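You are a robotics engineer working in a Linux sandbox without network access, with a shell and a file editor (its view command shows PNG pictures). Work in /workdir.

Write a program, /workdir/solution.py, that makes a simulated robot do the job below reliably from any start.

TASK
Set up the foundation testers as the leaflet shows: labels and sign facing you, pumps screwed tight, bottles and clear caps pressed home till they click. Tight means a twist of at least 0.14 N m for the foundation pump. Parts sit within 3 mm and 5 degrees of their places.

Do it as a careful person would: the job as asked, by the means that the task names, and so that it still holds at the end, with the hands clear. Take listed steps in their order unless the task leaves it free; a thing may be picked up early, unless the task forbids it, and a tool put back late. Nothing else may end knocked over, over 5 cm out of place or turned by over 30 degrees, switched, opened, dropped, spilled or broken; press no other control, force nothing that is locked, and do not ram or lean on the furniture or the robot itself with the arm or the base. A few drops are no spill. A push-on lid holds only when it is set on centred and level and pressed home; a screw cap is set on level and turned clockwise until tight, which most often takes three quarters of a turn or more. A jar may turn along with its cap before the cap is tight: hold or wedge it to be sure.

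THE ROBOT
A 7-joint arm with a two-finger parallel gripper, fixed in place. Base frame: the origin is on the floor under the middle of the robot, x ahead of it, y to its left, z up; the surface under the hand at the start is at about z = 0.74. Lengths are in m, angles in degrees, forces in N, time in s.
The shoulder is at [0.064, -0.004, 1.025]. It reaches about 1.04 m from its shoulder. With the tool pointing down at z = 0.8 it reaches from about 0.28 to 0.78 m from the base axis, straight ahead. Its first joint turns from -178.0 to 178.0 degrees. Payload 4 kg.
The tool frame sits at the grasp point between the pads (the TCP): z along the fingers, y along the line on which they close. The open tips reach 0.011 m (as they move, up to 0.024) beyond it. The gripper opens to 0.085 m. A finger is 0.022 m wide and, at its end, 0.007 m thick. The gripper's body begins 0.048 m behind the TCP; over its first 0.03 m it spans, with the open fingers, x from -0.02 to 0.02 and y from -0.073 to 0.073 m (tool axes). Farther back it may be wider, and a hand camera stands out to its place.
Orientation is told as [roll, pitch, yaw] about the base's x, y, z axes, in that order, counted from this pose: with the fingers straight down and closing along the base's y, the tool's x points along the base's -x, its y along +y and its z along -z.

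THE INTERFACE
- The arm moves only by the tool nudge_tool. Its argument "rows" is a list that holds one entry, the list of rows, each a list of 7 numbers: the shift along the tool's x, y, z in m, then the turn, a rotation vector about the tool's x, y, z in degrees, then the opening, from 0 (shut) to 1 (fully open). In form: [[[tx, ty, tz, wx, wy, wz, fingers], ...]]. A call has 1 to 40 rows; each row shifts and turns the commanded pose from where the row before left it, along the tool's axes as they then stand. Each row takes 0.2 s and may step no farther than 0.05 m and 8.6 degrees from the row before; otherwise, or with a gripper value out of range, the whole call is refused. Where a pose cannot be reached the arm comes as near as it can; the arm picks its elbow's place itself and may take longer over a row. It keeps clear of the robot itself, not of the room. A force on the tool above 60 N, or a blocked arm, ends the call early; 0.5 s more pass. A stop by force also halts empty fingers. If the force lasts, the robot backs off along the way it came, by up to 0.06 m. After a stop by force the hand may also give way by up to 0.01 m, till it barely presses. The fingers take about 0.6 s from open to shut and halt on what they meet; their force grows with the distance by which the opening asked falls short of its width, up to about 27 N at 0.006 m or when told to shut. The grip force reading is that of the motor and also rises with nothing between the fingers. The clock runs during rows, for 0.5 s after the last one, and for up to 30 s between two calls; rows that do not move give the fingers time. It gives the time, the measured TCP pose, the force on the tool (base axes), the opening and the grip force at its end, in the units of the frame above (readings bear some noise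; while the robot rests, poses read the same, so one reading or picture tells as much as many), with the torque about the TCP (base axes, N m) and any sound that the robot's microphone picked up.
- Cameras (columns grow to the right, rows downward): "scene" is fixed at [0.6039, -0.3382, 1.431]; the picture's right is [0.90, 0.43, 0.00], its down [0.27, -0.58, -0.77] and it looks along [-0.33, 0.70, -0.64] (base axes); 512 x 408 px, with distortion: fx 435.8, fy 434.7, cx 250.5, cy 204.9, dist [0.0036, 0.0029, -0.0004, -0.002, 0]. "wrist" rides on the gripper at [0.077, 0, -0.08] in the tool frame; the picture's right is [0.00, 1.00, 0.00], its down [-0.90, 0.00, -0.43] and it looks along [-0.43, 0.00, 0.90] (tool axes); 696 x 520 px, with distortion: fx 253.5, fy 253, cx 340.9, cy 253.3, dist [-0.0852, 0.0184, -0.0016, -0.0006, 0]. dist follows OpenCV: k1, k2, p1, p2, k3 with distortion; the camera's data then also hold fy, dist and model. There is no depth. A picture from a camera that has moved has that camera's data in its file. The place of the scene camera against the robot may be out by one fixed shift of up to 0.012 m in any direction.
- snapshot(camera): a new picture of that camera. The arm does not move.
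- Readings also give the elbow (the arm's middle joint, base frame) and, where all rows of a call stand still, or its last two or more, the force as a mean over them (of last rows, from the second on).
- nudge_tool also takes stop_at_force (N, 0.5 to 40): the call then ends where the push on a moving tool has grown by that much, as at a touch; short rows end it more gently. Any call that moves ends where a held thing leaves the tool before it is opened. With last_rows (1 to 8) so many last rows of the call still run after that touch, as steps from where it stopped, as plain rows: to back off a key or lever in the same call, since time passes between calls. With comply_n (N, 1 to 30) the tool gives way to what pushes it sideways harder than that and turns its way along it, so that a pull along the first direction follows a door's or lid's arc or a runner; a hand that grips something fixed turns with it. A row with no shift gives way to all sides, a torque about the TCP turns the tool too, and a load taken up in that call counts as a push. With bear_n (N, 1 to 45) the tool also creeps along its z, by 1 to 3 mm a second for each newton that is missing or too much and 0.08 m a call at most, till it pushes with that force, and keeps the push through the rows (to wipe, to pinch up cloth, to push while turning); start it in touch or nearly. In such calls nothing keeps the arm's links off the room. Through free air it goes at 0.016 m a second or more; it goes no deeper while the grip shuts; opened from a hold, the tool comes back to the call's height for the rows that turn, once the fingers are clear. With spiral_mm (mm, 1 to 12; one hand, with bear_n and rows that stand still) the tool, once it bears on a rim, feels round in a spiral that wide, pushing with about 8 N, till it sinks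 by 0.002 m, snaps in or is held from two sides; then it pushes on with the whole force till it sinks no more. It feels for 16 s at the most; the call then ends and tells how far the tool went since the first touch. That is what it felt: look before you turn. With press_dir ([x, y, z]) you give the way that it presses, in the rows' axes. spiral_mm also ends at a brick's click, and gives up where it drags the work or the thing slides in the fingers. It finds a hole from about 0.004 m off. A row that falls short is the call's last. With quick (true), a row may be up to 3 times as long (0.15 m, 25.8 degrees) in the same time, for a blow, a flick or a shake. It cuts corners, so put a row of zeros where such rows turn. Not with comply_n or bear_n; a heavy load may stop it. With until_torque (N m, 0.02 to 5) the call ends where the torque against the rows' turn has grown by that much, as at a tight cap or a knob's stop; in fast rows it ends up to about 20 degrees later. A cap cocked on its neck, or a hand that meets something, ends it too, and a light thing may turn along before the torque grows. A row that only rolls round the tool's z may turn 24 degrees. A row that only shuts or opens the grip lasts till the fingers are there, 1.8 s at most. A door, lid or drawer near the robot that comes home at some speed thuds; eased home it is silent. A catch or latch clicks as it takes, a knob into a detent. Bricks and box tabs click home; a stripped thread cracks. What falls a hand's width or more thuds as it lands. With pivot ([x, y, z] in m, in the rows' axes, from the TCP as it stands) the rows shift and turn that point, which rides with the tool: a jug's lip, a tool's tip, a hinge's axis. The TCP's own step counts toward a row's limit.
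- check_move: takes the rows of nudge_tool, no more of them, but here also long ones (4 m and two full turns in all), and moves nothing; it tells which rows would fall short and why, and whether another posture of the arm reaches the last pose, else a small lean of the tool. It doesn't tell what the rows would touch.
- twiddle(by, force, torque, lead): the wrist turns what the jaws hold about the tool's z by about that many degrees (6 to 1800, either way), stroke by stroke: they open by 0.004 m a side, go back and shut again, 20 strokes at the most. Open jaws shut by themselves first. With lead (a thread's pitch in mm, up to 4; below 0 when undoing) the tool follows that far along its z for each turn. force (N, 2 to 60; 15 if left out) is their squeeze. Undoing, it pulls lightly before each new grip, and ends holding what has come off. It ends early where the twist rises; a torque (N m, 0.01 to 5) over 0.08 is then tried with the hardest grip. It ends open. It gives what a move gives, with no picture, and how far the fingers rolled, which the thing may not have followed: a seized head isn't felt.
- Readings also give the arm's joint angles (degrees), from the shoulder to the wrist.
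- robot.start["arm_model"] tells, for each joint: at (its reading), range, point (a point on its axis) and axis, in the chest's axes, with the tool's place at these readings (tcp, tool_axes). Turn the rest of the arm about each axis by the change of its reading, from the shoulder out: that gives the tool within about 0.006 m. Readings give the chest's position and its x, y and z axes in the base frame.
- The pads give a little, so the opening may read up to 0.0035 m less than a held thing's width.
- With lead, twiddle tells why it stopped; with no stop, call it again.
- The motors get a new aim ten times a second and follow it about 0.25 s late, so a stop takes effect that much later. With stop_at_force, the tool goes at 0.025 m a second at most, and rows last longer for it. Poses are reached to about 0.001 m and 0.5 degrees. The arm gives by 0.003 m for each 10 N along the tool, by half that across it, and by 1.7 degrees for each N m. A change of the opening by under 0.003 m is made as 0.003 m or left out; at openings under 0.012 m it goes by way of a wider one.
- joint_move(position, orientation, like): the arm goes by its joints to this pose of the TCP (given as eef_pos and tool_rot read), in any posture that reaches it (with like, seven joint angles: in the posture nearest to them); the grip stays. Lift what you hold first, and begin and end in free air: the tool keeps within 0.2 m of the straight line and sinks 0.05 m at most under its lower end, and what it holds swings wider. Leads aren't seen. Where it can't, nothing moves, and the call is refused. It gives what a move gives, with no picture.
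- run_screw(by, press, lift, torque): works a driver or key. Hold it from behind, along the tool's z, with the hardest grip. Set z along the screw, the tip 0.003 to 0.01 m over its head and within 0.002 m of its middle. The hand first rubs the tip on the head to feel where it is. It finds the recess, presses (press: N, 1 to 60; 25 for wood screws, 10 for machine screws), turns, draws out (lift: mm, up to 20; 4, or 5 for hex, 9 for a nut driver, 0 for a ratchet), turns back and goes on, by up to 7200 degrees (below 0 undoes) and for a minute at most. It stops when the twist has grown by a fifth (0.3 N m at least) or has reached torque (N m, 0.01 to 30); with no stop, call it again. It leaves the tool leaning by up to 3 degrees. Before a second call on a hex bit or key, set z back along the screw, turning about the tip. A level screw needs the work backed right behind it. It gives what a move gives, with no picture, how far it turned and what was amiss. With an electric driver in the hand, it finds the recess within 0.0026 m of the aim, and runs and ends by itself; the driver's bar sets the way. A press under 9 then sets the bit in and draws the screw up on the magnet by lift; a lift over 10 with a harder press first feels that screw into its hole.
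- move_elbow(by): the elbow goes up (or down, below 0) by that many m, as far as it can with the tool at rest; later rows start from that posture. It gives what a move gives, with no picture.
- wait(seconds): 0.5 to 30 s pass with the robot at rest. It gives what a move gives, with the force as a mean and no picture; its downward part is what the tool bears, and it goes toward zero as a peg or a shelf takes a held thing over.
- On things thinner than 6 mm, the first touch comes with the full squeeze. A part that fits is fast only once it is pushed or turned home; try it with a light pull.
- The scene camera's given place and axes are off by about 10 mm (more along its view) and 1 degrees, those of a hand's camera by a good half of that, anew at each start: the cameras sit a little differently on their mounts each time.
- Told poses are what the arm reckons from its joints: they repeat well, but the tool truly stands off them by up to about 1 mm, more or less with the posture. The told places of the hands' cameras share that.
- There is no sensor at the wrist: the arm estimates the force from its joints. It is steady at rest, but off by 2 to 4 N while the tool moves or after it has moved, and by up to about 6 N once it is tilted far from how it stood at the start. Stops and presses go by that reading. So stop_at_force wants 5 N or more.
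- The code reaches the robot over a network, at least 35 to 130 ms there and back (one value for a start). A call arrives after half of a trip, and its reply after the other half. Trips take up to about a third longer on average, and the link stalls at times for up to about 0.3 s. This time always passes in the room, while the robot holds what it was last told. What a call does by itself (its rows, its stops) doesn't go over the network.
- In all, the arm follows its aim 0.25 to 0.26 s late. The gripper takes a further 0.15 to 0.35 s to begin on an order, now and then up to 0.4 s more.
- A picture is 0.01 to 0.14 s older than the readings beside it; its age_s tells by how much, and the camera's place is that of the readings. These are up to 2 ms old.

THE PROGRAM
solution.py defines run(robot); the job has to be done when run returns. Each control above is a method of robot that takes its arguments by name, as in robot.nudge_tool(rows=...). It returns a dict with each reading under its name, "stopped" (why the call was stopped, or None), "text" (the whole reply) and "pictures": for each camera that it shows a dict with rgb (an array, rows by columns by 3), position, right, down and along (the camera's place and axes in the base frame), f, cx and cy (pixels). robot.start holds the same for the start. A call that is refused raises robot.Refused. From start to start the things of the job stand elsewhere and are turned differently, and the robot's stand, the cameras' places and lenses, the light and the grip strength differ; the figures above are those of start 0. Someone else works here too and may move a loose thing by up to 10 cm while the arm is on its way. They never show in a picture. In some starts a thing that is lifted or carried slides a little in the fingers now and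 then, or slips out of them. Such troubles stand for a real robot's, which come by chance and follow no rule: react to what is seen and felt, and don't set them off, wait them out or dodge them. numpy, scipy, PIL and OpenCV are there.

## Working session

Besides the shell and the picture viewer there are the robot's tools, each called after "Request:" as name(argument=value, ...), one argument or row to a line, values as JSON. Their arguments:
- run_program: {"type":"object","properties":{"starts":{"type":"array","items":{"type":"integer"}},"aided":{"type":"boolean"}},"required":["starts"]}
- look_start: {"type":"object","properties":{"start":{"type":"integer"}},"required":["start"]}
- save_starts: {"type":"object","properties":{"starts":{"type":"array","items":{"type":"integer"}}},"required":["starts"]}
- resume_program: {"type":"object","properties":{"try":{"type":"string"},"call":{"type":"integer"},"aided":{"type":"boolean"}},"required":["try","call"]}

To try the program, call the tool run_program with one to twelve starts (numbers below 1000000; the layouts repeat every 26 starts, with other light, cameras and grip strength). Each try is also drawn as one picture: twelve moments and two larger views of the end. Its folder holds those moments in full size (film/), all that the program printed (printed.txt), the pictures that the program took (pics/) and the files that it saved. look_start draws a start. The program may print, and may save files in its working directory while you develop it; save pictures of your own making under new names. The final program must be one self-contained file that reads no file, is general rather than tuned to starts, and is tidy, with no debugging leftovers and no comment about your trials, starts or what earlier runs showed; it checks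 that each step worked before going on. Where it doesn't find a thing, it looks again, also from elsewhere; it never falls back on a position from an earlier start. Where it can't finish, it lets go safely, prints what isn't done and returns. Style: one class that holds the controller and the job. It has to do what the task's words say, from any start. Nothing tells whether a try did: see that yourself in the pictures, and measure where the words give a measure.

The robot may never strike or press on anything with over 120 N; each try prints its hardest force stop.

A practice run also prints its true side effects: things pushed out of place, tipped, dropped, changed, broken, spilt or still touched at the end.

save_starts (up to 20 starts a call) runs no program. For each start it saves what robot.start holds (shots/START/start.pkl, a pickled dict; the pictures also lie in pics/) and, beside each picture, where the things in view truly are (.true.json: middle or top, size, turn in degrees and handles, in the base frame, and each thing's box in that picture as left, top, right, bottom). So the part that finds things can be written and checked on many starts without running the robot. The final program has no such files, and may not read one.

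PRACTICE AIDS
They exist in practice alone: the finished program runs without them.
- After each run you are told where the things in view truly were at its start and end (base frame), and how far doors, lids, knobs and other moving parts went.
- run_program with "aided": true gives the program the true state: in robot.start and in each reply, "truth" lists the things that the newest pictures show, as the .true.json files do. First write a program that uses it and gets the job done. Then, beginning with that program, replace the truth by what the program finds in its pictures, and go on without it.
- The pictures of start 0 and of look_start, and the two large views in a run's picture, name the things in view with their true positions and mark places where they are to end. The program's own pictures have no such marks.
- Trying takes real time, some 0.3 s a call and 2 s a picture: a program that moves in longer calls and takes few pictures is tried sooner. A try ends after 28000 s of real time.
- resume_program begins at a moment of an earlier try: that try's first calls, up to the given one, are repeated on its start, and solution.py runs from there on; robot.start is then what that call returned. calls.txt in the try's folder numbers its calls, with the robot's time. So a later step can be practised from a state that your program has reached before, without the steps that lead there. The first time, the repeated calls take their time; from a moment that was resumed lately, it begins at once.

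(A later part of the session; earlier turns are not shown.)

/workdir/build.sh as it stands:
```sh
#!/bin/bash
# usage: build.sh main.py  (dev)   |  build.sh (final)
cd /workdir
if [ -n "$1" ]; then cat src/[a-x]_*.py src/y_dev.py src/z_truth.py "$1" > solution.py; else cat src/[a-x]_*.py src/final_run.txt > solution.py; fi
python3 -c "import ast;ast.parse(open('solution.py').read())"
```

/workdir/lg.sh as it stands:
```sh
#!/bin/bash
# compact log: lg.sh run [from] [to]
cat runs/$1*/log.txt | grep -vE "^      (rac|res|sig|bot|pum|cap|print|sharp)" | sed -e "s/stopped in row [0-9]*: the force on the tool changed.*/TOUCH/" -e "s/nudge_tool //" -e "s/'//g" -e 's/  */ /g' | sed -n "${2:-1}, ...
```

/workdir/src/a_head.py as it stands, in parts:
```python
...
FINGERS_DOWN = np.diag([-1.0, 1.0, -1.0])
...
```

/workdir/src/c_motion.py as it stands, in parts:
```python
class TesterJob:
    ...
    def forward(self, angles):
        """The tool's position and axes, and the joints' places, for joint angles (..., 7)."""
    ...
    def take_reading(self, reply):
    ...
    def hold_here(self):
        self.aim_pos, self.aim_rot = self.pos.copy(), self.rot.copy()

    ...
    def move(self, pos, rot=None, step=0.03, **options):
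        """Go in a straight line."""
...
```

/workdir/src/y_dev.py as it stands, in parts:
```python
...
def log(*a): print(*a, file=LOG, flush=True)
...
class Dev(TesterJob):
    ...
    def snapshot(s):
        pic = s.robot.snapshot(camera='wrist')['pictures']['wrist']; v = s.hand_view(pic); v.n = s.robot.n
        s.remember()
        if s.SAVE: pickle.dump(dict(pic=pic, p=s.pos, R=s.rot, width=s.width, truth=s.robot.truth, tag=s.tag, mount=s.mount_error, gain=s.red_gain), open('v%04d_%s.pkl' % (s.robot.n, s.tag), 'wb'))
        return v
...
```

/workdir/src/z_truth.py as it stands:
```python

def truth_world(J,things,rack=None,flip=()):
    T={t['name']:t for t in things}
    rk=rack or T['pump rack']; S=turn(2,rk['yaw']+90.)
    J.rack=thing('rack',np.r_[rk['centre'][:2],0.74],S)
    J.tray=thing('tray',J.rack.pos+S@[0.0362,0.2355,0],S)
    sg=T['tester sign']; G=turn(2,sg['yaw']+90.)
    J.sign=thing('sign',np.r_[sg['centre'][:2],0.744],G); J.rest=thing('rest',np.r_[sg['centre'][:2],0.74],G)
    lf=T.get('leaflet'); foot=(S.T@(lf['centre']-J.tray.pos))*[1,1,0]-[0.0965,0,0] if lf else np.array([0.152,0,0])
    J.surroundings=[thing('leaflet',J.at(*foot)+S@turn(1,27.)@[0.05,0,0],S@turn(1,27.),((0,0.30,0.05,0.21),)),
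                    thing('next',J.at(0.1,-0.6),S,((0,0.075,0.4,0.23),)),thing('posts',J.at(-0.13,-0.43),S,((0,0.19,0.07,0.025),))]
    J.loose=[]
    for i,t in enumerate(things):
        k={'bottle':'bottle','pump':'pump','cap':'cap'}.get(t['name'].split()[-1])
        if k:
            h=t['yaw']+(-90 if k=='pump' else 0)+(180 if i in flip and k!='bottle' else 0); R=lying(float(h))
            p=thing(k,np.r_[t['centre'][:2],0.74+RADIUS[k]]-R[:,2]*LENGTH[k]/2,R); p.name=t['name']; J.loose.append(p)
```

View /workdir/runs/023_start26/film.png

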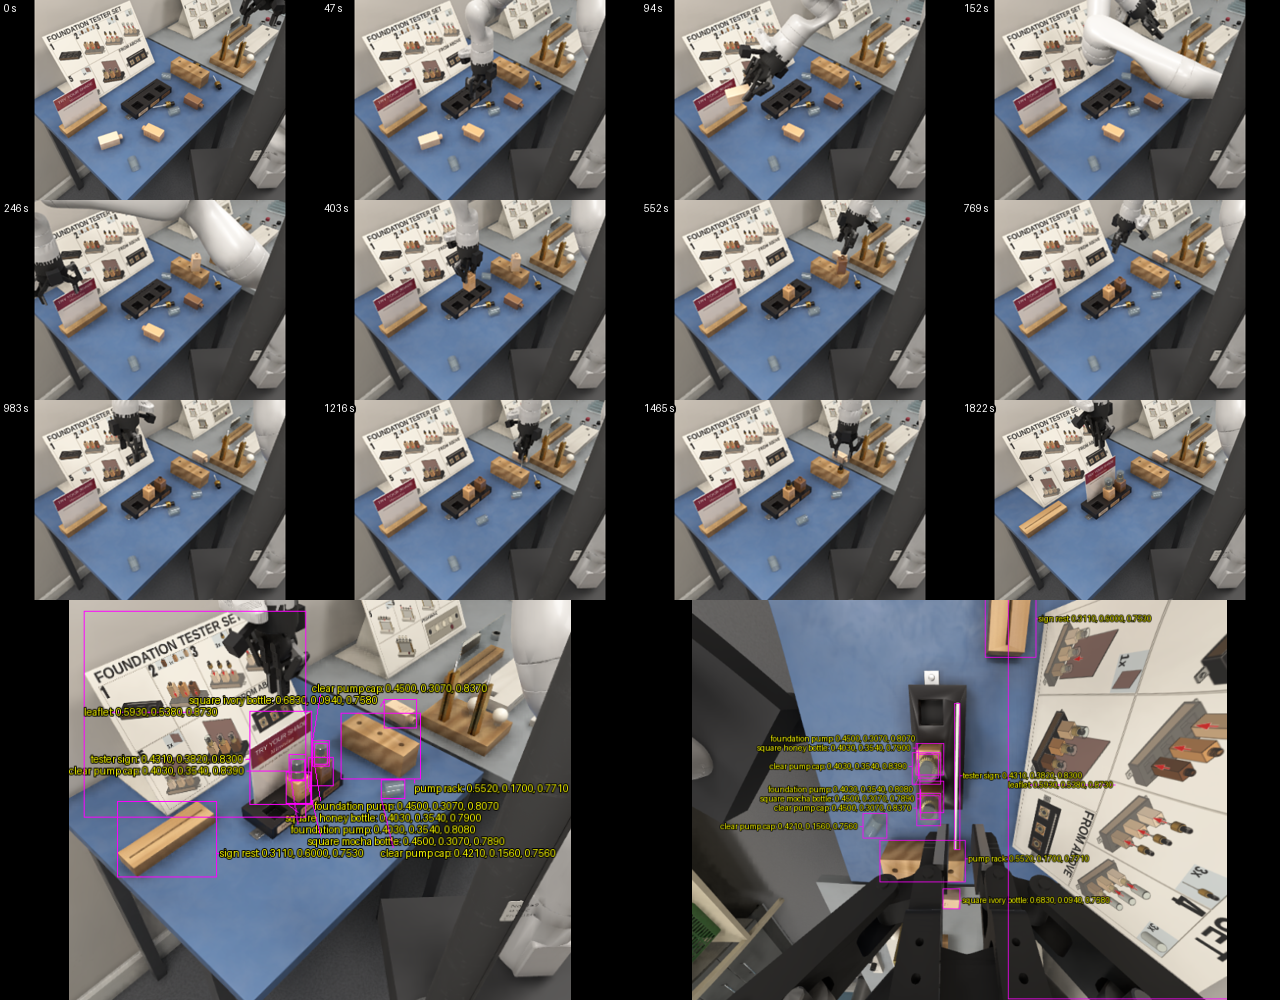

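```bash
cd /workdir && ./lg.sh 023_start32 1 200 170
```

```text
 REFUSED joint_move it found no way there; nothing moved [-67. -11. -47. 80. -24. 91. -71.]
survey #34 t=58 (65s) gain 1.03 tray sup 0.89 yaw 45.05 [0.5512 0.3615 0.74 ] [ 3.5 2.4 1. -0.2 -0.2 -0.2]
== bottle #34 t=58
 inspect #39 boti=i-0.05 d(0.5,0.1,0.0) y0 t90 s0.85/280
 take #39 t=78 bottle cost 0.9 lean 45.0 open 0.056 [ 5. 53. 0. 83. -40. 75. 141.]
 still bottle s0.93/37 shift 0.3
 carry cost 0.3 w 0.0360 [34. 61. 0. 48. 42. 89. 64.]
 held #52 bot^?=i9.00 d(0.4,0.1,-0.6) y180 t0 s0.00/0
 still rack s1.00/69 shift 0.5
 #55 {stop_at_force: 6} z=0.8614 F=[-1.0, -2.3, -1.5] w=0.0360 ["TOUCH
 let go at [-0.2 -0. 0.5]
 left #58 bot^i=i-0.05 d(-0.2,0.1,-0.5) y180 t0 s0.85/280
 label True bot^i=i-0.05 d(-0.2,0.1,-0.5) y90 t0 s0.85/280
 take #76 t=142 bottle cost 0.4 lean - open 0.056 [14. 50. 0. 50. 0. 80. 1.]
 REFUSED joint_move it found no way there; nothing moved [ 33. 37. 0. 54. 85. -16. 46.]
 REFUSED joint_move it found no way there; nothing moved [ 46. 41. 20. 56. 119. -51. 32.]
 REFUSED joint_move it found no way there; nothing moved [ 59. 45. 40. 58. 153. -85. 19.]
 REFUSED joint_move it found no way there; nothing moved [ 61. 50. 40. 68. 149. -72. 23.]
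 carry cost 2.0 w 0.0360 [ 61. 50. 40. 68. 149. -72. 23.]
 held #110 bot^?=i9.00 d(-5.6,0.4,21.4) y90 t9 s0.00/0
 #116 {bear_n: 24, spiral_mm: 5} z=0.8099 F=[3.9, -2.7, 5.8] w=0.0360 [the tool went since the first touch: [-0.0019, -0.0018, -0.0001]]
 #117 {bear_n: 30, spiral_mm: 5} z=0.8091 F=[4.0, 4.2, 11.2] w=0.0360 [the tool went since the first touch: [-0.0002, -0.0008, -0.0006]]
 let go at [-2.9 -0.7 -2.6]
 left #120 bot^i=i-0.05 d(17.6,-1.1,-0.5) y90 t64 s0.85/280
== bottle #120 t=235
 inspect #128 botm=m-1.32 d(1.0,-0.0,0.0) y1 t90 s0.80/135
 take #128 t=259 bottle cost 1.7 lean 30.0 open 0.056 [ 54. 64. 0. 45. -10. 99. -19.]
 still bottle s0.89/62 shift 0.4
 carry cost 0.2 w 0.0360 [ 15. 39. 0. 120. 0. -39. -0.]
 held #142 bot^?=m9.00 d(0.6,-0.3,1.3) y180 t0 s0.00/0
 still rack s0.00/0 shift 0.0
 #145 {stop_at_force: 6} z=0.8577 F=[1.9, -2.9, 5.4] w=0.0360 ["TOUCH
 let go at [ 0. 0.1 -0.8]
 left #148 bot^m=m-1.32 d(0.1,0.0,-0.5) y-180 t0 s0.80/135
 label True bot^m=m-1.32 d(0.1,0.0,-0.5) y90 t0 s0.80/135
 take #167 t=324 bottle cost 0.6 lean - open 0.056 [ 15. 54. 0. 41. -0. 85. -90.]
 carry cost 0.2 w 0.0360 [30. 49. 0. 61. 0. 70. 15.]
 held #176 bot^?=m9.00 d(-0.0,0.3,0.4) y90 t0 s0.00/0
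 #182 {bear_n: 24, spiral_mm: 5} z=0.8117 F=[0.8, -2.5, -0.9] w=0.0360 [the tool went since the first touch: [-0.0005, -0.0011, -0.0015], heard: snap, stopped in row 15: 
 let go at [-0.8 -0.9 -0.1]
 left #185 bot^m=m-1.32 d(0.5,-0.6,0.5) y90 t0 s0.80/135
== bottle #185 t=367
 inspect #194 both=h-0.65 d(0.3,-1.0,0.0) y1 t90 s0.90/187
 take #194 t=389 bottle cost 0.2 lean 0.0 open 0.056 [44. 63. 0. 39. 0. 78. 0.]
 still bottle s0.94/46 shift 1.3
 carry cost 1.0 w 0.0360 [50. 41. 0. 87. 0. 52. 70.]
 held #204 bot?=h9.00 d(0.0,-0.6,0.2) y-38 t90 s0.00/0
 #206 {stop_at_force: 6} z=0.7701 F=[-1.0, -3.6, 0.3] w=0.0360 ["TOUCH
 let go at [ 0.4 -0.1 0.5]
 left #209 both=h-0.65 d(0.4,-0.2,0.0) y0 t90 s0.90/187
 inspect #214 both=h-0.65 d(0.3,-0.9,0.0) y1 t90 s0.90/187
 take #214 t=425 bottle cost 0.9 lean 45.0 open 0.056 [ 71. 64. 0. 56. 32. 93. -139.]
 still bottle s0.92/36 shift 1.1
 carry cost 0.5 w 0.0360 [ 1. 46. 0. 80. -60. 44. -79.]
 held #227 bot^?=h9.00 d(0.5,0.5,-1.0) y-180 t0 s0.00/0
 still rack s1.00/37 shift 1.2
 #230 {stop_at_force: 6} z=0.8617 F=[1.1, -0.2, 4.0] w=0.0360 ["TOUCH
 let go at [-0.2 -0.6 1. ]
 left #233 bot^h=h-0.65 d(1.0,-0.8,-0.5) y-180 t0 s0.90/187
 label True bot^h=h-0.65 d(1.0,-0.8,-0.5) y90 t0 s0.90/187
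!! SETBACK #245 the hand cannot bring the bottle to its place
survey #264 t=513 (38s) gain 1.03 tray sup 0.89 yaw 45.05 [0.5512 0.3615 0.74 ] [ 3.5 2.4 1. -0.2 -0.2 -0.2]
== bottle #264 t=513
!! SETBACK #264 the hand cannot bring the bottle to its place
survey #283 t=553 (32s) gain 1.03 tray sup 0.89 yaw 45.05 [0.5512 0.3615 0.74 ] [ 3.5 2.4 1. -0.2 -0.2 -0.2]
== bottle #283 t=553
!! SETBACK #283 the hand cannot bring the bottle to its place
survey #301 t=593 (32s) gain 1.03 tray sup 0.89 yaw 45.05 [0.5512 0.3615 0.74 ] [ 3.5 2.4 1. -0.2 -0.2 -0.2]
== bottle #301 t=593
!! SETBACK #301 the hand cannot bring the bottle to its place
survey #320 t=635 (43s) gain 1.03 tray sup 0.89 yaw 45.05 [0.5512 0.3615 0.74 ] [ 3.5 2.4 1. -0.2 -0.2 -0.2]
== bottle #320 t=635
!! SETBACK #320 the hand cannot bring the bottle to its place
survey #339 t=681 (39s) gain 1.03 tray sup 0.89 yaw 45.05 [0.5512 0.3615 0.74 ] [ 3.5 2.4 1. -0.2 -0.2 -0.2]
== bottle #339 t=681
!! SETBACK #339 the hand cannot bring the bottle to its place
== pump #340 t=696
!! SETBACK #347 the pump is not where it was seen
survey #367 t=756 (41s) gain 1.03 tray sup 0.89 yaw 45.05 [0.5512 0.3615 0.74 ] [ 3.5 2.4 1. -0.2 -0.2 -0.2]
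== pump #367 t=756
 inspect #372 pum d(0.2,-1.0,0.0) y-89 t90 s0.72/104
 take #372 t=781 pump cost 5.8 lean 52.0 open 0.046 [ 70. 45. 0. 116. -122. -61. 21.]
 still pump s0.58/17 shift 1.0
 REFUSED joint_move it found no way there; nothing moved [ 34. 32. 13. 97. -78. 9. -59.]
 carry cost 3.3 w 0.0252 [ 3. 38. 0. 95. -57. 29. -91.]
 held #390 pum^ d(1.0,-0.3,-0.6) y-166 t0 s0.00/0
 still rack s1.00/63 shift 0.7
 #393 {stop_at_force: 6} z=0.8293 F=[0.0, -2.4, 4.0] w=0.0252 ["TOUCH
 let go at [ 0.4 -0.4 -0.7]
 left #396 pum^ d(1.1,-0.8,-1.0) y-166 t0 s0.72/104
 take #396 t=825 pump cost 5.5 lean - open 0.046 [ 15. 55. 0. 46. -0. 79. -120.]
 carry cost 0.3 w 0.0252 [ 42. 44. 0. 64. -0. 72. -132.]
 held #406 pum^ d(0.4,-0.2,-1.4) y-165 t0 s0.00/0
 #408 {stop_at_force: 6} z=0.8817 F=[-2.3, -2.3, 1.8] w=0.0252 ["TOUCH
 #409 {stop_at_force: 6} z=0.8815 F=[-1.2, -2.4, 1.9] w=0.0252 ["TOUCH
!! SETBACK #409 the dip tube missed the bottles neck
 carry cost 0.0 w 0.0252 [ 15. 55. 0. 46. -0. 79. -120.]
 held #413 pum^ d(0.5,0.6,-0.8) y-165 t0 s0.00/0
 #415 {stop_at_force: 6} z=0.8286 F=[-0.8, -0.1, 1.3] w=0.0252 ["TOUCH
 let go at [ 0.8 -0.1 -0.1]
 left #418 pum^ d(1.8,-0.1,-1.0) y-165 t0 s0.72/104
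survey #438 t=900 (42s) gain 1.03 tray sup 0.89 yaw 45.05 [0.5512 0.3615 0.74 ] [ 3.5 2.4 1. -0.2 -0.2 -0.2]
== pump #438 t=900
 take #438 t=900 pump cost 4.9 lean - open 0.046 [15. 55. 0. 45. 0. 79. 0.]
 carry cost 0.3 w 0.0252 [ 42. 44. 0. 64. -0. 72. -132.]
 held #446 pum^ d(-0.5,-0.2,-0.8) y-166 t0 s0.00/0
 #452 {stop_at_force: 6} z=0.8806 F=[-0.1, -1.1, 0.7] w=0.0252 ["TOUCH
 #453 {stop_at_force: 6} z=0.8806 F=[0.2, -1.3, 0.3] w=0.0252 ["TOUCH
!! SETBACK #453 the dip tube missed the bottles neck
 carry cost 0.0 w 0.0252 [15. 55. 0. 45. 0. 79. 0.]
 held #457 pum^ d(1.1,-0.7,-0.8) y-165 t0 s0.00/0
 #463 {stop_at_force: 6} z=0.8288 F=[-0.1, -0.6, -0.3] w=0.0252 ["TOUCH
 let go at [ 0.3 -0.1 0. ]
 left #466 pum^ d(1.8,-0.1,-1.0) y-165 t0 s0.72/104
survey #485 t=997 (42s) gain 1.03 tray sup 0.89 yaw 45.05 [0.5512 0.3615 0.74 ] [ 3.5 2.4 1. -0.2 -0.2 -0.2]
== pump #485 t=997
 take #485 t=997 pump cost 4.0 lean - open 0.046 [ 15. 55. 0. 46. -0. 79. -120.]
 carry cost 0.4 w 0.0252 [ 42. 44. 0. 64. 0. 72. -72.]
 held #494 pum^ d(0.3,1.0,-0.9) y-165 t0 s0.00/0
 #499 {stop_at_force: 6} z=0.8817 F=[-2.1, 0.3, 0.6] w=0.0252 ["TOUCH
 #500 {stop_at_force: 6} z=0.8814 F=[-3.2, 0.5, 0.2] w=0.0252 ["TOUCH
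!! SETBACK #500 the dip tube missed the bottles neck
 carry cost 0.0 w 0.0252 [ 15. 55. 0. 46. -0. 79. -120.]
 held #504 pum^ d(1.2,0.8,-0.8) y-165 t0 s0.00/0
 #506 {stop_at_force: 6} z=0.8289 F=[-0.9, -2.2, 1.0] w=0.0252 ["TOUCH
 let go at [ 0.3 -0.6 -0.1]
 left #509 pum^ d(1.8,-0.1,-1.0) y-165 t0 s0.72/104
survey #530 t=1093 (40s) gain 1.03 tray sup 0.89 yaw 45.05 [0.5512 0.3615 0.74 ] [ 3.5 2.4 1. -0.2 -0.2 -0.2]
== pump #530 t=1093
 take #530 t=1093 pump cost 5.3 lean - open 0.046 [15. 55. 0. 45. 0. 79. 30.]
 carry cost 0.3 w 0.0252 [ 42. 44. 0. 64. -0. 72. -132.]
 held #539 pum^ d(-1.0,-0.8,-0.9) y-165 t0 s0.00/0
 #541 {stop_at_force: 6} z=0.8803 F=[0.0, -0.7, -1.0] w=0.0252 ["TOUCH
 #542 {stop_at_force: 6} z=0.8802 F=[-0.4, -0.8, -0.6] w=0.0252 ["TOUCH
!! SETBACK #542 the dip tube missed the bottles neck
 carry cost 0.0 w 0.0252 [15. 55. 0. 45. 0. 79. 30.]
 held #546 pum^ d(2.5,-0.3,-0.7) y-165 t0 s0.00/0
 #548 {stop_at_force: 6} z=0.8284 F=[0.7, -0.8, -0.6] w=0.0252 ["TOUCH
 let go at [ 0.5 -0. -0.1]
 left #551 pum^ d(1.8,-0.1,-1.0) y-165 t0 s0.72/104
survey #570 t=1192 (29s) gain 1.03 tray sup 0.89 yaw 45.05 [0.5512 0.3615 0.74 ] [ 3.5 2.4 1. -0.2 -0.2 -0.2]
== pump #570 t=1192
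 take #570 t=1192 pump cost 5.4 lean - open 0.046 [15. 55. 0. 45. 0. 79. 0.]
 carry cost 0.3 w 0.0252 [ 42. 44. 0. 64. -0. 72. -147.]
 held #578 pum^ d(-1.0,-1.4,-0.5) y-165 t0 s0.00/0
 #582 {stop_at_force: 6} z=0.8798 F=[-0.4, 0.6, -0.2] w=0.0252 ["TOUCH
 #583 {stop_at_force: 6} z=0.8795 F=[-0.6, 0.0, -0.6] w=0.0252 ["TOUCH
!! SETBACK #583 the dip tube missed the bottles neck
 carry cost 0.0 w 0.0252 [15. 55. 0. 45. 0. 79. 0.]
 held #587 pum^ d(2.1,-0.8,-1.5) y-165 t1 s0.00/0
 #590 {stop_at_force: 6} z=0.8286 F=[-0.3, -1.4, -0.2] w=0.0252 ["TOUCH
 let go at [ 0.7 0.2 -0. ]
 left #593 pum^ d(2.6,-0.8,-1.0) y-165 t0 s0.72/104
== sign #594 t=1255
 take #594 t=1255 sign cost 2.7 lean - open 0.023 [ 50. 61. 0. 22. -15. 95. -100.]
 still rest s1.00/64 shift 0.7
 carry cost 0.3 w 0.0027 [ 29. 55. 0. 35. -14. 95. -75.]
 held #602 sig^ d(0.8,-2.1,0.1) y90 t0 s0.00/0
 #607 {stop_at_force: 6} z=0.9350 F=[0.6, -2.1, 1.6] w=0.0027 ["TOUCH
 #608 {stop_at_force: 6} z=0.9351 F=[0.8, -2.4, 0.7] w=0.0027 ["TOUCH
 #609 {bear_n: 9, spiral_mm: 5} z=0.9203 F=[-0.6, -0.3, 1.0] w=0.0027 [the tool went since the first touch: [-0.0047, 0.0055, -0.0144], stopped in row 15: it sank and bea
!! SETBACK #609 the sign did not go into its slot
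 carry cost 0.0 w 0.0027 [ 50. 61. 0. 22. -15. 95. -100.]
 held #612 sig^ d(0.3,10.1,2.0) y90 t14 s0.00/0
 #614 {stop_at_force: 6} z=0.9121 F=[1.0, 0.9, 0.8] w=0.0027 ["TOUCH
 #615 {stop_at_force: 6} z=0.9115 F=[0.5, 0.4, -0.3] w=0.0027 ["TOUCH
 #616 {bear_n: 9, spiral_mm: 5} z=0.9060 F=[2.8, -1.1, 8.0] w=0.0032 [the tool went since the first touch: [-0.0057, -0.0013, -0.0049]]
 let go at [-4.3 4.5 8.9]
 left #619 sig^ d(-3.3,9.6,11.0) y91 t9 s0.00/0
survey #640 t=1347 (34s) gain 1.03 tray sup 0.89 yaw 45.05 [0.5512 0.3615 0.74 ] [ 3.5 2.4 1. -0.2 -0.2 -0.2]
== sign #640 t=1347
 take #640 t=1347 sign cost 1.9 lean - open 0.023 [ 51. 60. 0. 25. -15. 93. -101.]
 still rest s1.00/60 shift 0.6
 carry cost 0.5 w 0.0027 [ 29. 55. 0. 35. -14. 95. -75.]
 held #648 sig^ d(0.4,2.3,10.5) y90 t9 s0.00/0
 #650 {stop_at_force: 6} z=0.9033 F=[0.9, -1.7, 1.6] w=0.0027 ["TOUCH
 let go at [ 0.1 0.5 -0.3]
 left #653 sig^ d(0.3,3.3,10.0) y90 t8 s0.00/0
```

View /workdir/runs/023_start32/film.png

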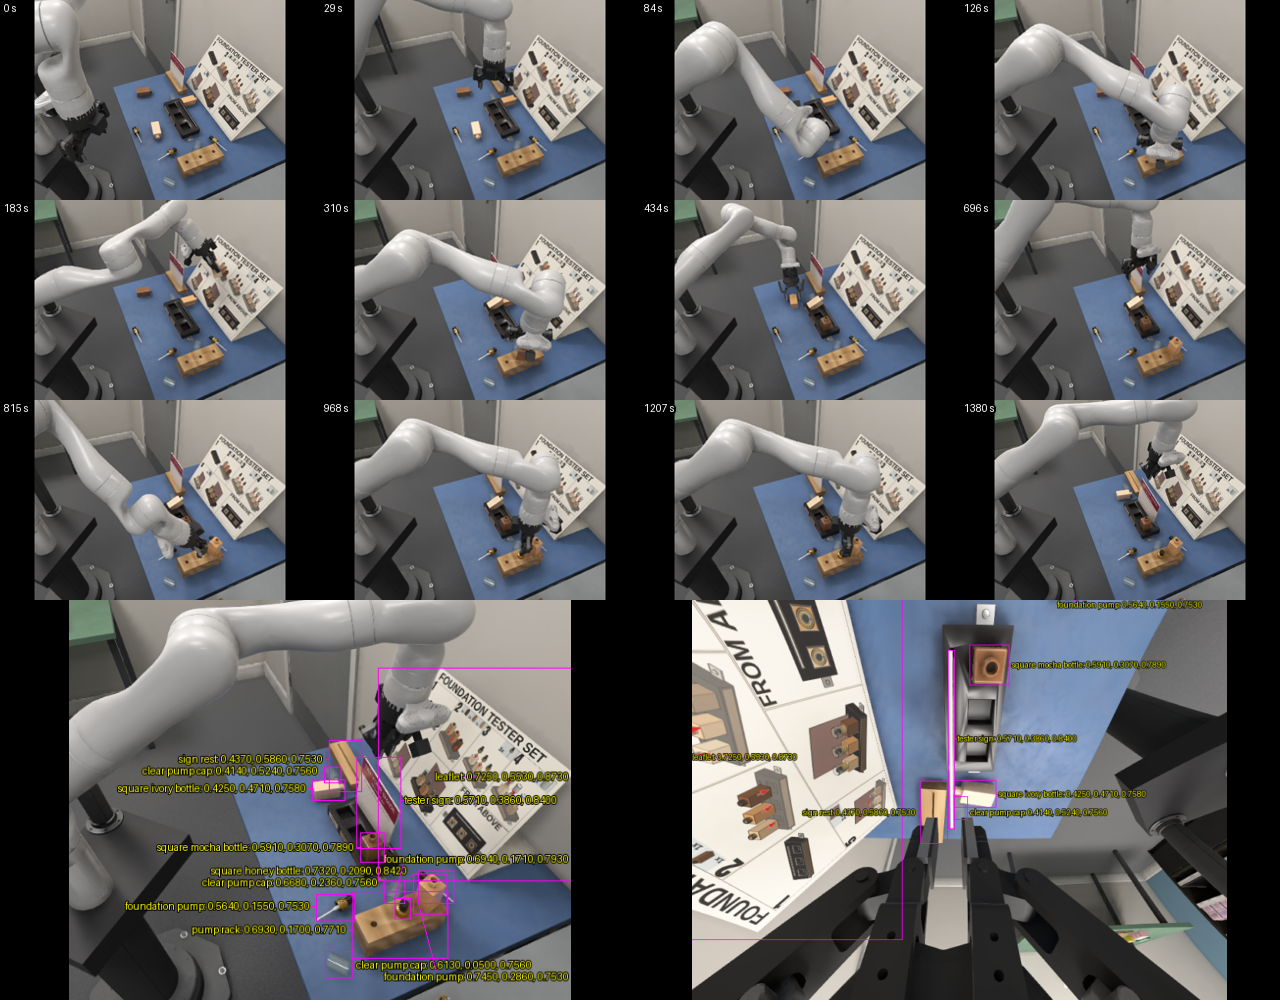

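```bash
cd /workdir && sed -n 38,80p runs/023_start26/calls.txt | cut -c1-230; echo; sed -n 80,112p runs/023_start32/calls.txt | cut -c1-230; cat runs/023_start26/printed.txt | head -40; ls runs/023_start26/pics | head
```

```text
38 84.3 s nudge_tool
39 84.4 s snapshot
40 87.9 s nudge_tool
41 89.3 s nudge_tool
42 91.1 s nudge_tool
43 94.4 s joint_move
44 97.7 s joint_move
45 99.2 s nudge_tool
46 100.5 s nudge_tool
47 101.8 s nudge_tool
48 103.0 s nudge_tool
49 104.0 s nudge_tool
50 105.0 s nudge_tool
51 106.3 s nudge_tool
52 107.5 s nudge_tool
53 108.8 s nudge_tool
54 110.3 s nudge_tool
55 111.6 s nudge_tool
56 112.7 s nudge_tool
57 114.6 s nudge_tool
58 116.5 s nudge_tool
59 118.1 s nudge_tool
60 120.3 s nudge_tool
61 122.2 s nudge_tool
62 124.7 s nudge_tool
63 126.3 s nudge_tool
64 127.8 s nudge_tool
65 129.1 s nudge_tool
66 130.3 s nudge_tool
67 131.8 s nudge_tool
68 133.0 s nudge_tool
69 134.6 s nudge_tool
70 136.2 s nudge_tool
71 138.0 s nudge_tool
72 138.1 s snapshot
73 138.3 s snapshot
74 139.7 s nudge_tool
75 140.5 s nudge_tool
76 142.6 s nudge_tool
77 144.0 s nudge_tool
78 145.5 s nudge_tool
79 145.6 s snapshot
80 147.1 s nudge_tool

80 155.1 s nudge_tool
81 158.0 s joint_move
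82 160.9 s joint_move
83 162.4 s nudge_tool
84 164.4 s nudge_tool
85 165.9 s nudge_tool
86 167.3 s nudge_tool
87 168.6 s nudge_tool
88 169.8 s nudge_tool
89 171.3 s nudge_tool
90 172.3 s nudge_tool
91 173.5 s nudge_tool
92 174.9 s nudge_tool
93 176.3 s nudge_tool
94 177.9 s nudge_tool
95 179.9 s nudge_tool
96 181.4 s nudge_tool
97 182.8 s nudge_tool
98 184.2 s nudge_tool
99 185.3 s nudge_tool
100 186.4 s nudge_tool
101 187.6 s nudge_tool
102 188.7 s nudge_tool
103 190.2 s nudge_tool
104 191.8 s nudge_tool
105 191.9 s snapshot
106 193.2 s nudge_tool
107 194.0 s nudge_tool
108 194.8 s nudge_tool
109 195.6 s nudge_tool
110 196.4 s nudge_tool
111 215.2 s nudge_tool
112 232.0 s nudge_tool
Setback: the fingers met something on their way to the bottle.
Setback: no loose bottle was found.
Setback: the bottle is not where it was seen.
Setback: the bottle is not where it was seen.
Setback: no grip was found on the bottle.
Setback: the fingers did not get the bottle.
Setback: the bottle is not where it was seen.
Setback: the pump is not where it was seen.
Not done: the ivory bottle, the ivory pump, the ivory cap.
000_scene.json
000_scene.png
000_wrist.json
000_wrist.png
001_scene.json
001_scene.png
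002_wrist.json
002_wrist.png
008_wrist.json
008_wrist.png
```

```bash
cd /workdir && cat > x9.py <<'EOF'
def run(robot):
    J=Dev(robot); J.snapshot()
    print(J.angles, J.pos, J.width)
    for t in J.robot.truth:
        if 'ivory' in t['name']: print(t['name'], (t['centre']-J.pos)@J.rot*1000, t['yaw'], t['tilt'], 'tool tilt', np.degrees(np.arccos(-J.rot[2,2])), {k:v for k,v in t.items() if k not in('name','centre')})
EOF
./build.sh x9.py
```

```text
(no output)
```

Request:
resume_program(
  try="023_start26",
  call=44,
  aided=true,
)

```text
start 26: the program ran to its end; ended at 98 s after 1 calls; force stops 0; side effects: pump bottle ivory is still touched; picture: runs/024_start26/film.png
truly, at the start (base frame, m): tester sign middle [0.312, 0.602, 0.824], turned -45.0 degrees; square ivory bottle middle [0.203, 0.49, 0.758], turned -69.0 degrees; foundation pump middle [0.501, 0.054, 0.753], turned -84.0 degrees; clear pump cap middle [0.331, 0.258, 0.756], turned 110.0 degrees; square honey bottle middle [0.232, 0.346, 0.758], turned 57.0 degrees; foundation pump middle [0.367, 0.296, 0.753], turned 13.0 degrees; clear pump cap middle [0.108, 0.41, 0.756], turned -159.0 degrees; square mocha bottle middle [0.376, 0.172, 0.758], turned -132.0 degrees; foundation pump middle [0.605, 0.109, 0.753], turned -54.0 degrees; clear pump cap middle [0.545, 0.274, 0.756], turned -104.0 degrees; grooved post middle [0.589, -0.057, 0.834], turned -45.0 degrees; grooved post middle [0.646, -0.001, 0.834], turned -45.0 degrees; globe bulb middle [0.617, -0.122, 0.782], turned -45.0 degrees; globe bulb middle [0.664, -0.076, 0.782], turned -45.0 degrees; bulb and post rack middle [0.643, -0.054, 0.755], turned -45.0 degrees; pump rack middle [0.552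, 0.17, 0.771], turned -45.0 degrees
truly, at the end (base frame, m): tester sign middle [0.312, 0.602, 0.824], turned -45.0 degrees; square ivory bottle middle [0.497, 0.543, 1.043], turned 176.0 degrees; foundation pump middle [0.501, 0.054, 0.753], turned -84.0 degrees; clear pump cap middle [0.331, 0.258, 0.756], turned 110.0 degrees; square honey bottle middle [0.232, 0.346, 0.758], turned 57.0 degrees; foundation pump middle [0.367, 0.296, 0.753], turned 13.0 degrees; clear pump cap middle [0.108, 0.41, 0.756], turned -159.0 degrees; square mocha bottle middle [0.376, 0.172, 0.758], turned -132.0 degrees; foundation pump middle [0.605, 0.109, 0.753], turned -54.0 degrees; clear pump cap middle [0.545, 0.274, 0.756], turned -104.0 degrees; leaflet middle [0.586, 0.536, 0.873], turned -45.0 degrees; sign rest middle [0.311, 0.601, 0.753], turned -45.0 degrees
[ 55.6  23.7  10.2 102.1  83.4  -9.1 -27.9] [0.4908 0.5247 1.0514] 0.036
square ivory bottle [ 7.1327  0.2897 19.4199] 176.0 87 tool tilt 55.392478400180536 {'size': [0.036, 0.036, 0.081], 'yaw': 176.0, 'tilt': 87, 'foot_top_z': [1.016, 1.071]}
```

```bash
cd /workdir && cat > x9.py <<'EOF'
def run(robot):
    J=Dev(robot); J.SAVE=False
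    def rep():
        J.snapshot()
        for t in J.robot.truth:
            if 'ivory' in t['name']: log(np.round(J.angles), J.pos, J.width, np.round((t['centre']-J.pos)@J.rot*1000,1), t['yaw'], t['tilt'], 'tool tilt %.0f'%np.degrees(np.arccos(-J.rot[2,2])), J.force)
    rep()
    for like in ([46,30,0,86,62,31,5],[42,40,0,76,48,63,25],[39,50,0,66,34,95,45],[39,52,0,68,34,92,43]):
        like=np.array(like,float); pos,rot,_=J.forward(like)
        told = Rotation.from_matrix(rot @ FINGERS_DOWN).as_euler("xyz", degrees=True)
        log('target',like,pos,told)
        try:
            J.take_reading(J.robot.joint_move(position=pos.tolist(), orientation=told.tolist(), like=like.tolist())); J.hold_here(); rep()
        except robot.Refused:
            way = np.linspace(J.angles, like, 2 + int(np.abs(like - J.angles).max() / 20))
            for pose in [*zip(*J.forward(way[1:-1])[:2]), (pos, rot)]:
                J.move(*pose); rep()
EOF
./build.sh x9.py
```

```text
(no output)
```

Request:
resume_program(
  try="023_start26",
  call=44,
  aided=true,
)

```text
start 26: the program ran to its end; ended at 140 s after 59 calls; force stops 0; side effects: pump bottle ivory is still touched; picture: runs/025_start26/film.png
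truly, at the start (base frame, m): tester sign middle [0.312, 0.602, 0.824], turned -45.0 degrees; square ivory bottle middle [0.203, 0.49, 0.758], turned -69.0 degrees; foundation pump middle [0.501, 0.054, 0.753], turned -84.0 degrees; clear pump cap middle [0.331, 0.258, 0.756], turned 110.0 degrees; square honey bottle middle [0.232, 0.346, 0.758], turned 57.0 degrees; foundation pump middle [0.367, 0.296, 0.753], turned 13.0 degrees; clear pump cap middle [0.108, 0.41, 0.756], turned -159.0 degrees; square mocha bottle middle [0.376, 0.172, 0.758], turned -132.0 degrees; foundation pump middle [0.605, 0.109, 0.753], turned -54.0 degrees; clear pump cap middle [0.545, 0.274, 0.756], turned -104.0 degrees; grooved post middle [0.589, -0.057, 0.834], turned -45.0 degrees; grooved post middle [0.646, -0.001, 0.834], turned -45.0 degrees; globe bulb middle [0.617, -0.122, 0.782], turned -45.0 degrees; globe bulb middle [0.664, -0.076, 0.782], turned -45.0 degrees; bulb and post rack middle [0.643, -0.054, 0.755], turned -45.0 degrees; pump rack middle [0.552, 0.17, 0.771], turned -45.0 degrees
truly, at the end (base frame, m): tester sign middle [0.312, 0.602, 0.824], turned -45.0 degrees; square ivory bottle middle [0.529, 0.155, 0.897], turned 92.0 degrees; foundation pump middle [0.501, 0.054, 0.753], turned -84.0 degrees; clear pump cap middle [0.331, 0.258, 0.756], turned 110.0 degrees; square honey bottle middle [0.232, 0.346, 0.758], turned 57.0 degrees; foundation pump middle [0.367, 0.296, 0.753], turned 13.0 degrees; clear pump cap middle [0.108, 0.41, 0.756], turned -159.0 degrees; square mocha bottle middle [0.376, 0.172, 0.758], turned -132.0 degrees; foundation pump middle [0.605, 0.109, 0.753], turned -54.0 degrees; clear pump cap middle [0.545, 0.274,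 0.756], turned -104.0 degrees; pump rack middle [0.552, 0.17, 0.771], turned -45.0 degrees; grooved post middle [0.646, -0.001, 0.834], turned -45.0 degrees; grooved post middle [0.589, -0.057, 0.834], turned -45.0 degrees; globe bulb middle [0.711, -0.029, 0.782], turned -45.0 degrees; bulb and post rack middle [0.643, -0.054, 0.755], turned -45.0 degrees; globe bulb middle [0.664, -0.076, 0.782], turned -45.0 degrees
```

```bash
cd /workdir && cat runs/025*/log.txt | cut -c1-200
```

```text
[ 56.  24.  10. 102.  83.  -9. -28.] [0.4908 0.5247 1.0514] 0.036 [ 7.1  0.3 19.4] 176.0 87 tool tilt 55 [-0.3 -0.2  0.6]
target [46. 30.  0. 86. 62. 31.  5.] [0.6455 0.4056 1.0676] [ 53.5337   3.8019 -81.1899]
      REFUSED joint_move it found no way there; nothing moved [46. 30.  0. 86. 62. 31.  5.]
[ 68.  27.  29.  97. 106.  -5. -53.] [0.5614 0.4972 1.0651] 0.036 [ 6.4  0.7 19.7] 163.0 82 tool tilt 57 [ 0.6 -1.7  0.5]
[ 83.  38.  60.  92. 119. -15. -73.] [0.6147 0.4544 1.0723] 0.036 [ 8.3 -0.2 19.5] 151.0 76 tool tilt 57 [-0.3 -2.6  1.7]
[ 86.  47.  75.  88. 127. -28. -86.] [0.6454 0.405  1.0677] 0.036 [ 6.9 -0.3 20.1] 139.0 68 tool tilt 54 [ 1.1 -1.5  0.9]
target [42. 40.  0. 76. 48. 63. 25.] [0.6409 0.2491 0.9817] [ 37.0969 -22.8765 -98.2954]
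      REFUSED joint_move it found no way there; nothing moved [42. 40.  0. 76. 48. 63. 25.]
[ 77.  45.  60.  86. 122. -11. -74.] [0.6885 0.4393 1.0794] 0.036 [ 6.9  0.4 20. ] 147.0 74 tool tilt 63 [ 0.  -2.1  1. ]
[ 72.  46.  53.  84. 120.   1. -69.] [0.7255 0.4331 1.0934] 0.036 [ 6.7  1.1 19.3] 147.0 77 tool tilt 70 [-0.6 -1.6  1.1]
[ 78.  58.  74.  82. 114.  -8. -78.] [0.7491 0.3918 1.0939] 0.036 [ 6.7  0.4 20.4] 138.0 77 tool tilt 73 [ 0.6 -0.6  0.1]
[ 79.  69.  90.  81. 122. -26. -95.] [0.747  0.3334 1.0698] 0.036 [ 7.1  0.4 19.8] 127.0 70 tool tilt 68 [-0.7 -2.5  2.2]
[ 78.  71.  94.  79. 130. -44. -99.] [0.7114 0.2804 1.0262] 0.036 [ 6.3 -0.4 21.1] 116.0 56 tool tilt 58 [-0.7 -1.5  0.5]
[ 78.  67.  91.  78. 138. -61. -95.] [0.6396 0.2485 0.9821] 0.036 [ 7.1  0.5 20. ] 108.0 37 tool tilt 43 [-0.5  0.1  0.8]
target [39. 50.  0. 66. 34. 95. 45.] [0.5318 0.162  0.9395] [  0.0601 -45.2397 -89.4086]
      REFUSED joint_move it found no way there; nothing moved [39. 50.  0. 66. 34. 95. 45.]
[ 73.  65.  80.  76. 127. -42. -78.] [0.7166 0.3296 0.9586] 0.036 [ 6.9  0.5 19.8] 129.0 45 tool tilt 46 [ 0.4 -1.4  0.6]
[ 68.  62.  67.  75. 114. -21. -61.] [0.7756 0.3858 0.9758] 0.036 [ 6.8  0.2 20.6] 143.0 55 tool tilt 57 [-0.9 -0.7  0.4]
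[ 64.  60.  59.  75. 107.  -5. -50.] [0.8101 0.3743 1.0055] 0.036 [ 6.5 -0.  19.8] 143.0 62 tool tilt 67 [-22.  -18.6  -4.2]
[ 68.  76.  84.  72. 106. -11. -73.] [0.8373 0.3422 1.0403] 0.036 [ 6.3 -0.  20.3] 135.0 68 tool tilt 77 [-0.9 -2.9  1.3]
[  68.   89.  106.   71.  117.  -33. -100.] [0.8215 0.2637 1.0336] 0.036 [ 6.6  0.5 20.5] 119.0 65 tool tilt 77 [-0.1 -2.1  1.2]
[  68.   89.  108.   70.  127.  -53. -104.] [0.7605 0.1938 0.995 ] 0.036 [ 7.2  0.1 20.2] 105.0 52 tool tilt 68 [-0.7 -0.9  1.7]
[ 68.  85. 104.  69. 136. -75. -97.] [0.6581 0.158  0.9518] 0.036 [ 7.2  0.3 21.2] 94.0 29 tool tilt 55 [ 0.1 -1.3  0.9]
[ 69.  78.  96.  68. 145. -97. -82.] [0.5301 0.1615 0.9404] 0.036 [ 7.8 -0.2 19.7] 90.0 0 tool tilt 45 [-0.2 -0.4 -0.7]
target [39. 52.  0. 68. 34. 92. 43.] [0.5303 0.1601 0.9099] [ -0.2978 -45.5618 -89.0768]
      REFUSED joint_move it found no way there; nothing moved [39. 52.  0. 68. 34. 92. 43.]
[ 66.  76.  88.  68. 133. -78. -69.] [0.6209 0.2132 0.873 ] 0.036 [ 7.2  0.7 19.2] 112.0 14 tool tilt 32 [-0.5 -1.5 -0.1]
[ 64.  74.  80.  68. 120. -61. -57.] [0.6976 0.289  0.8393] 0.036 [ 6.5 -0.3 20. ] 133.0 25 tool tilt 28 [ 0.9 -1.1 -0.2]
[ 62.  73.  74.  68. 105. -45. -44.] [0.7625 0.3558 0.85  ] 0.036 [ 6.8 -0.  19.7] 148.0 36 tool tilt 38 [ 0.2 -2.3 -0.2]
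[ 60.  72.  69.  69.  91. -30. -30.] [0.8131 0.3797 0.8906] 0.036 [ 6.4 -0.1 19.6] 154.0 45 tool tilt 52 [-12.5 -10.8   3.1]
[ 60.  73.  71.  70.  82. -19. -28.] [0.8478 0.3479 0.927 ] 0.0365 [ 7.1 -0.1 12.9] 168.0 56 tool tilt 63 [-22.5 -23.3  -3.9]
[ 63.  83.  87.  69.  98. -20. -64.] [0.861  0.3147 0.962 ] 0.0365 [ 6.  -0.  13.2] 158.0 59 tool tilt 70 [ 0.1 -1.7  1.4]
[ 64.  90. 102.  69. 113. -36. -90.] [0.8311 0.2435 0.9588] 0.0365 [ 6.9  0.3 13.5] 142.0 56 tool tilt 69 [-0.2 -1.8  1.6]
[ 65.  91. 105.  69. 124. -56. -97.] [0.7612 0.1859 0.9327] 0.0365 [ 6.   0.2 13.5] 125.0 47 tool tilt 61 [-0.9 -1.2  1. ]
[ 67.  87. 102.  70. 133. -76. -93.] [0.6546 0.1567 0.9074] 0.0365 [ 6.3  0.2 13.3] 108.0 33 tool tilt 51 [ 0.2 -2.1  0.3]
[ 70.  81.  96.  70. 142. -95. -82.] [0.5286 0.1597 0.9109] 0.0365 [ 6.7  0.4 13.1] 92.0 25 tool tilt 46 [-0.3  0.3 -0.5]
```

```bash
cd /workdir && cat > x9.py <<'EOF'
def run(robot):
    J=Dev(robot); J.SAVE=False
    def jm(like):
        like=np.array(like,float); pos,rot,_=J.forward(like)
        told = Rotation.from_matrix(rot @ FINGERS_DOWN).as_euler("xyz", degrees=True)
        a=J.angles; t=J.reply['t']
        try:
            J.take_reading(robot.joint_move(position=pos.tolist(), orientation=told.tolist(), like=like.tolist())); J.hold_here()
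            log('ok ',np.round(a),'->',np.round(like),'err',np.round(np.abs(J.angles-like).max()),np.round(pos,2),'%.1fs'%(J.reply['t']-t), J.reply['stopped']); return True
        except robot.Refused as e:
            log('REF',np.round(a),'->',np.round(like),np.round(pos,2)); return False
    home=J.angles.copy()
    for like in ([46,30,0,86,62,31,5],[46,25,0,86,62,31,5],[46,18,0,86,62,31,5],[46,18,0,102,62,31,5],[51,27,5,94,72,11,-11],[39,50,0,66,34,95,45],[39,52,0,68,34,92,43]):
        if jm(like): jm(home)
    jm([46,10,0,100,83,-20,-28])
    base=np.array([46,10,0,100,83,0,-28.])
    for q6 in (4,-30,-9,30,-4,40,0,-40,9,-60,60):
        jm(base+[0,0,0,0,0,q6,0])
    for q in ([46,10,0,100,-80,60,-28],[46,10,0,100,150,-60,100],[46,10,0,100,-30,60,-100],[46,10,0,100,150,-60,80],[46,10,0,100,0,60,0]):
        jm(q)
EOF
./build.sh x9.py
```

```text
(no output)
```

Request:
resume_program(
  try="023_start26",
  call=44,
  aided=true,
)

```text
start 26: the program ran to its end; ended at 146 s after 25 calls; force stops 0; side effects: pump bottle ivory is still touched; picture: runs/026_start26/film.png
truly, at the start (base frame, m): tester sign middle [0.312, 0.602, 0.824], turned -45.0 degrees; square ivory bottle middle [0.203, 0.49, 0.758], turned -69.0 degrees; foundation pump middle [0.501, 0.054, 0.753], turned -84.0 degrees; clear pump cap middle [0.331, 0.258, 0.756], turned 110.0 degrees; square honey bottle middle [0.232, 0.346, 0.758], turned 57.0 degrees; foundation pump middle [0.367, 0.296, 0.753], turned 13.0 degrees; clear pump cap middle [0.108, 0.41, 0.756], turned -159.0 degrees; square mocha bottle middle [0.376, 0.172, 0.758], turned -132.0 degrees; foundation pump middle [0.605, 0.109, 0.753], turned -54.0 degrees; clear pump cap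 middle [0.545, 0.274, 0.756], turned -104.0 degrees; grooved post middle [0.589, -0.057, 0.834], turned -45.0 degrees; grooved post middle [0.646, -0.001, 0.834], turned -45.0 degrees; globe bulb middle [0.617, -0.122, 0.782], turned -45.0 degrees; globe bulb middle [0.664, -0.076, 0.782], turned -45.0 degrees; bulb and post rack middle [0.643, -0.054, 0.755], turned -45.0 degrees; pump rack middle [0.552, 0.17, 0.771], turned -45.0 degrees
truly, at the end (base frame, m): tester sign middle [0.312, 0.602, 0.824], turned -45.0 degrees; square ivory bottle middle [0.36, 0.312, 1.008], turned 46.0 degrees; foundation pump middle [0.501, 0.054, 0.753], turned -84.0 degrees; clear pump cap middle [0.331, 0.258, 0.756], turned 110.0 degrees; square honey bottle middle [0.232, 0.346, 0.758], turned 57.0 degrees; foundation pump middle [0.367, 0.296, 0.753], turned 13.0 degrees; clear pump cap middle [0.108, 0.41, 0.756], turned -159.0 degrees; square mocha bottle middle [0.376, 0.172, 0.758], turned -132.0 degrees; foundation pump middle [0.605, 0.109, 0.753], turned -54.0 degrees; clear pump cap middle [0.545, 0.274, 0.756], turned -104.0 degrees; pump rack middle [0.552, 0.17, 0.771], turned -45.0 degrees; leaflet middle [0.586, 0.536, 0.873], turned -45.0 degrees; sign rest middle [0.311, 0.601, 0.753], turned -45.0 degrees
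```

```bash
cd /workdir && cat runs/026*/log.txt | cut -c1-200
```

```text
REF [ 56.  24.  10. 102.  83.  -9. -28.] -> [46. 30.  0. 86. 62. 31.  5.] [0.65 0.41 1.07]
REF [ 56.  24.  10. 102.  83.  -9. -28.] -> [46. 25.  0. 86. 62. 31.  5.] [0.64 0.4  1.13]
REF [ 56.  24.  10. 102.  83.  -9. -28.] -> [46. 18.  0. 86. 62. 31.  5.] [0.63 0.39 1.21]
REF [ 56.  24.  10. 102.  83.  -9. -28.] -> [ 46.  18.   0. 102.  62.  31.   5.] [0.57 0.33 1.07]
ok  [ 56.  24.  10. 102.  83.  -9. -28.] -> [ 51.  27.   5.  94.  72.  11. -11.] err 0.0 [0.59 0.48 1.07] 2.6s None
ok  [ 51.  27.   5.  94.  72.  11. -11.] -> [ 56.  24.  10. 102.  83.  -9. -28.] err 3.0 [0.49 0.52 1.05] 1.7s None
REF [ 54.  24.   7. 102.  81.  -8. -25.] -> [39. 50.  0. 66. 34. 95. 45.] [0.53 0.16 0.94]
REF [ 54.  24.   7. 102.  81.  -8. -25.] -> [39. 52.  0. 68. 34. 92. 43.] [0.53 0.16 0.91]
ok  [ 54.  24.   7. 102.  81.  -8. -25.] -> [ 46.  10.   0. 100.  83. -20. -28.] err 2.0 [0.43 0.54 1.24] 1.8s None
ok  [ 45.  10.  -2. 100.  84. -20. -28.] -> [ 46.  10.   0. 100.  83.   4. -28.] err 1.0 [0.53 0.46 1.22] 2.0s None
ok  [ 46.  10.  -0. 100.  82.   4. -27.] -> [ 46.  10.   0. 100.  83. -30. -28.] err 3.0 [0.38 0.56 1.26] 2.6s None
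ok  [ 43.  10.  -3. 100.  83. -29. -28.] -> [ 46.  10.   0. 100.  83.  -9. -28.] err 2.0 [0.48 0.51 1.23] 1.8s None
ok  [ 44.  10.  -2. 100.  85.  -9. -30.] -> [ 46.  10.   0. 100.  83.  30. -28.] err 2.0 [0.6  0.34 1.22] 2.8s None
ok  [ 47.  10.   2. 100.  82.  30. -28.] -> [ 46.  10.   0. 100.  83.  -4. -28.] err 3.0 [0.5  0.49 1.23] 2.6s None
ok  [ 44.  10.  -3. 100.  84.  -4. -29.] -> [ 46.  10.   0. 100.  83.  40. -28.] err 2.0 [0.61 0.28 1.23] 3.2s None
ok  [ 48.  10.   2. 100.  83.  40. -28.] -> [ 46.  10.   0. 100.  83.   0. -28.] err 2.0 [0.52 0.47 1.23] 2.8s None
ok  [ 44.  10.  -2. 100.  83.  -0. -28.] -> [ 46.  10.   0. 100.  83. -40. -28.] err 3.0 [0.33 0.57 1.27] 2.8s None
ok  [ 44.  10.  -3. 100.  84. -40. -28.] -> [ 46.  10.   0. 100.  83.   9. -28.] err 3.0 [0.55 0.44 1.22] 3.3s None
REF [ 48.  10.   2. 100.  86.   9. -31.] -> [ 46.  10.   0. 100.  83. -60. -28.] [0.23 0.56 1.31]
ok  [ 48.  10.   2. 100.  86.   9. -31.] -> [ 46.  10.   0. 100.  83.  60. -28.] err 1.0 [0.6  0.18 1.25] 3.6s None
REF [ 47.  10.   1. 100.  83.  60. -28.] -> [ 46.  10.   0. 100. -80.  60. -28.] [0.22 0.54 1.24]
REF [ 47.  10.   1. 100.  83.  60. -28.] -> [ 46.  10.   0. 100. 150. -60. 100.] [0.26 0.41 1.06]
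ok  [ 47.  10.   1. 100.  83.  60. -28.] -> [  46.   10.    0.  100.  -30.   60. -100.] err 1.0 [0.26 0.41 1.06] 8.3s None
REF [  47.   10.    1.  100.  -30.   60. -100.] -> [ 46.  10.   0. 100. 150. -60.  80.] [0.26 0.41 1.06]
ok  [  47.   10.    1.  100.  -30.   60. -100.] -> [ 46.  10.   0. 100.   0.  60.   0.] err 2.0 [0.35 0.3  1.03] 5.9s None
```

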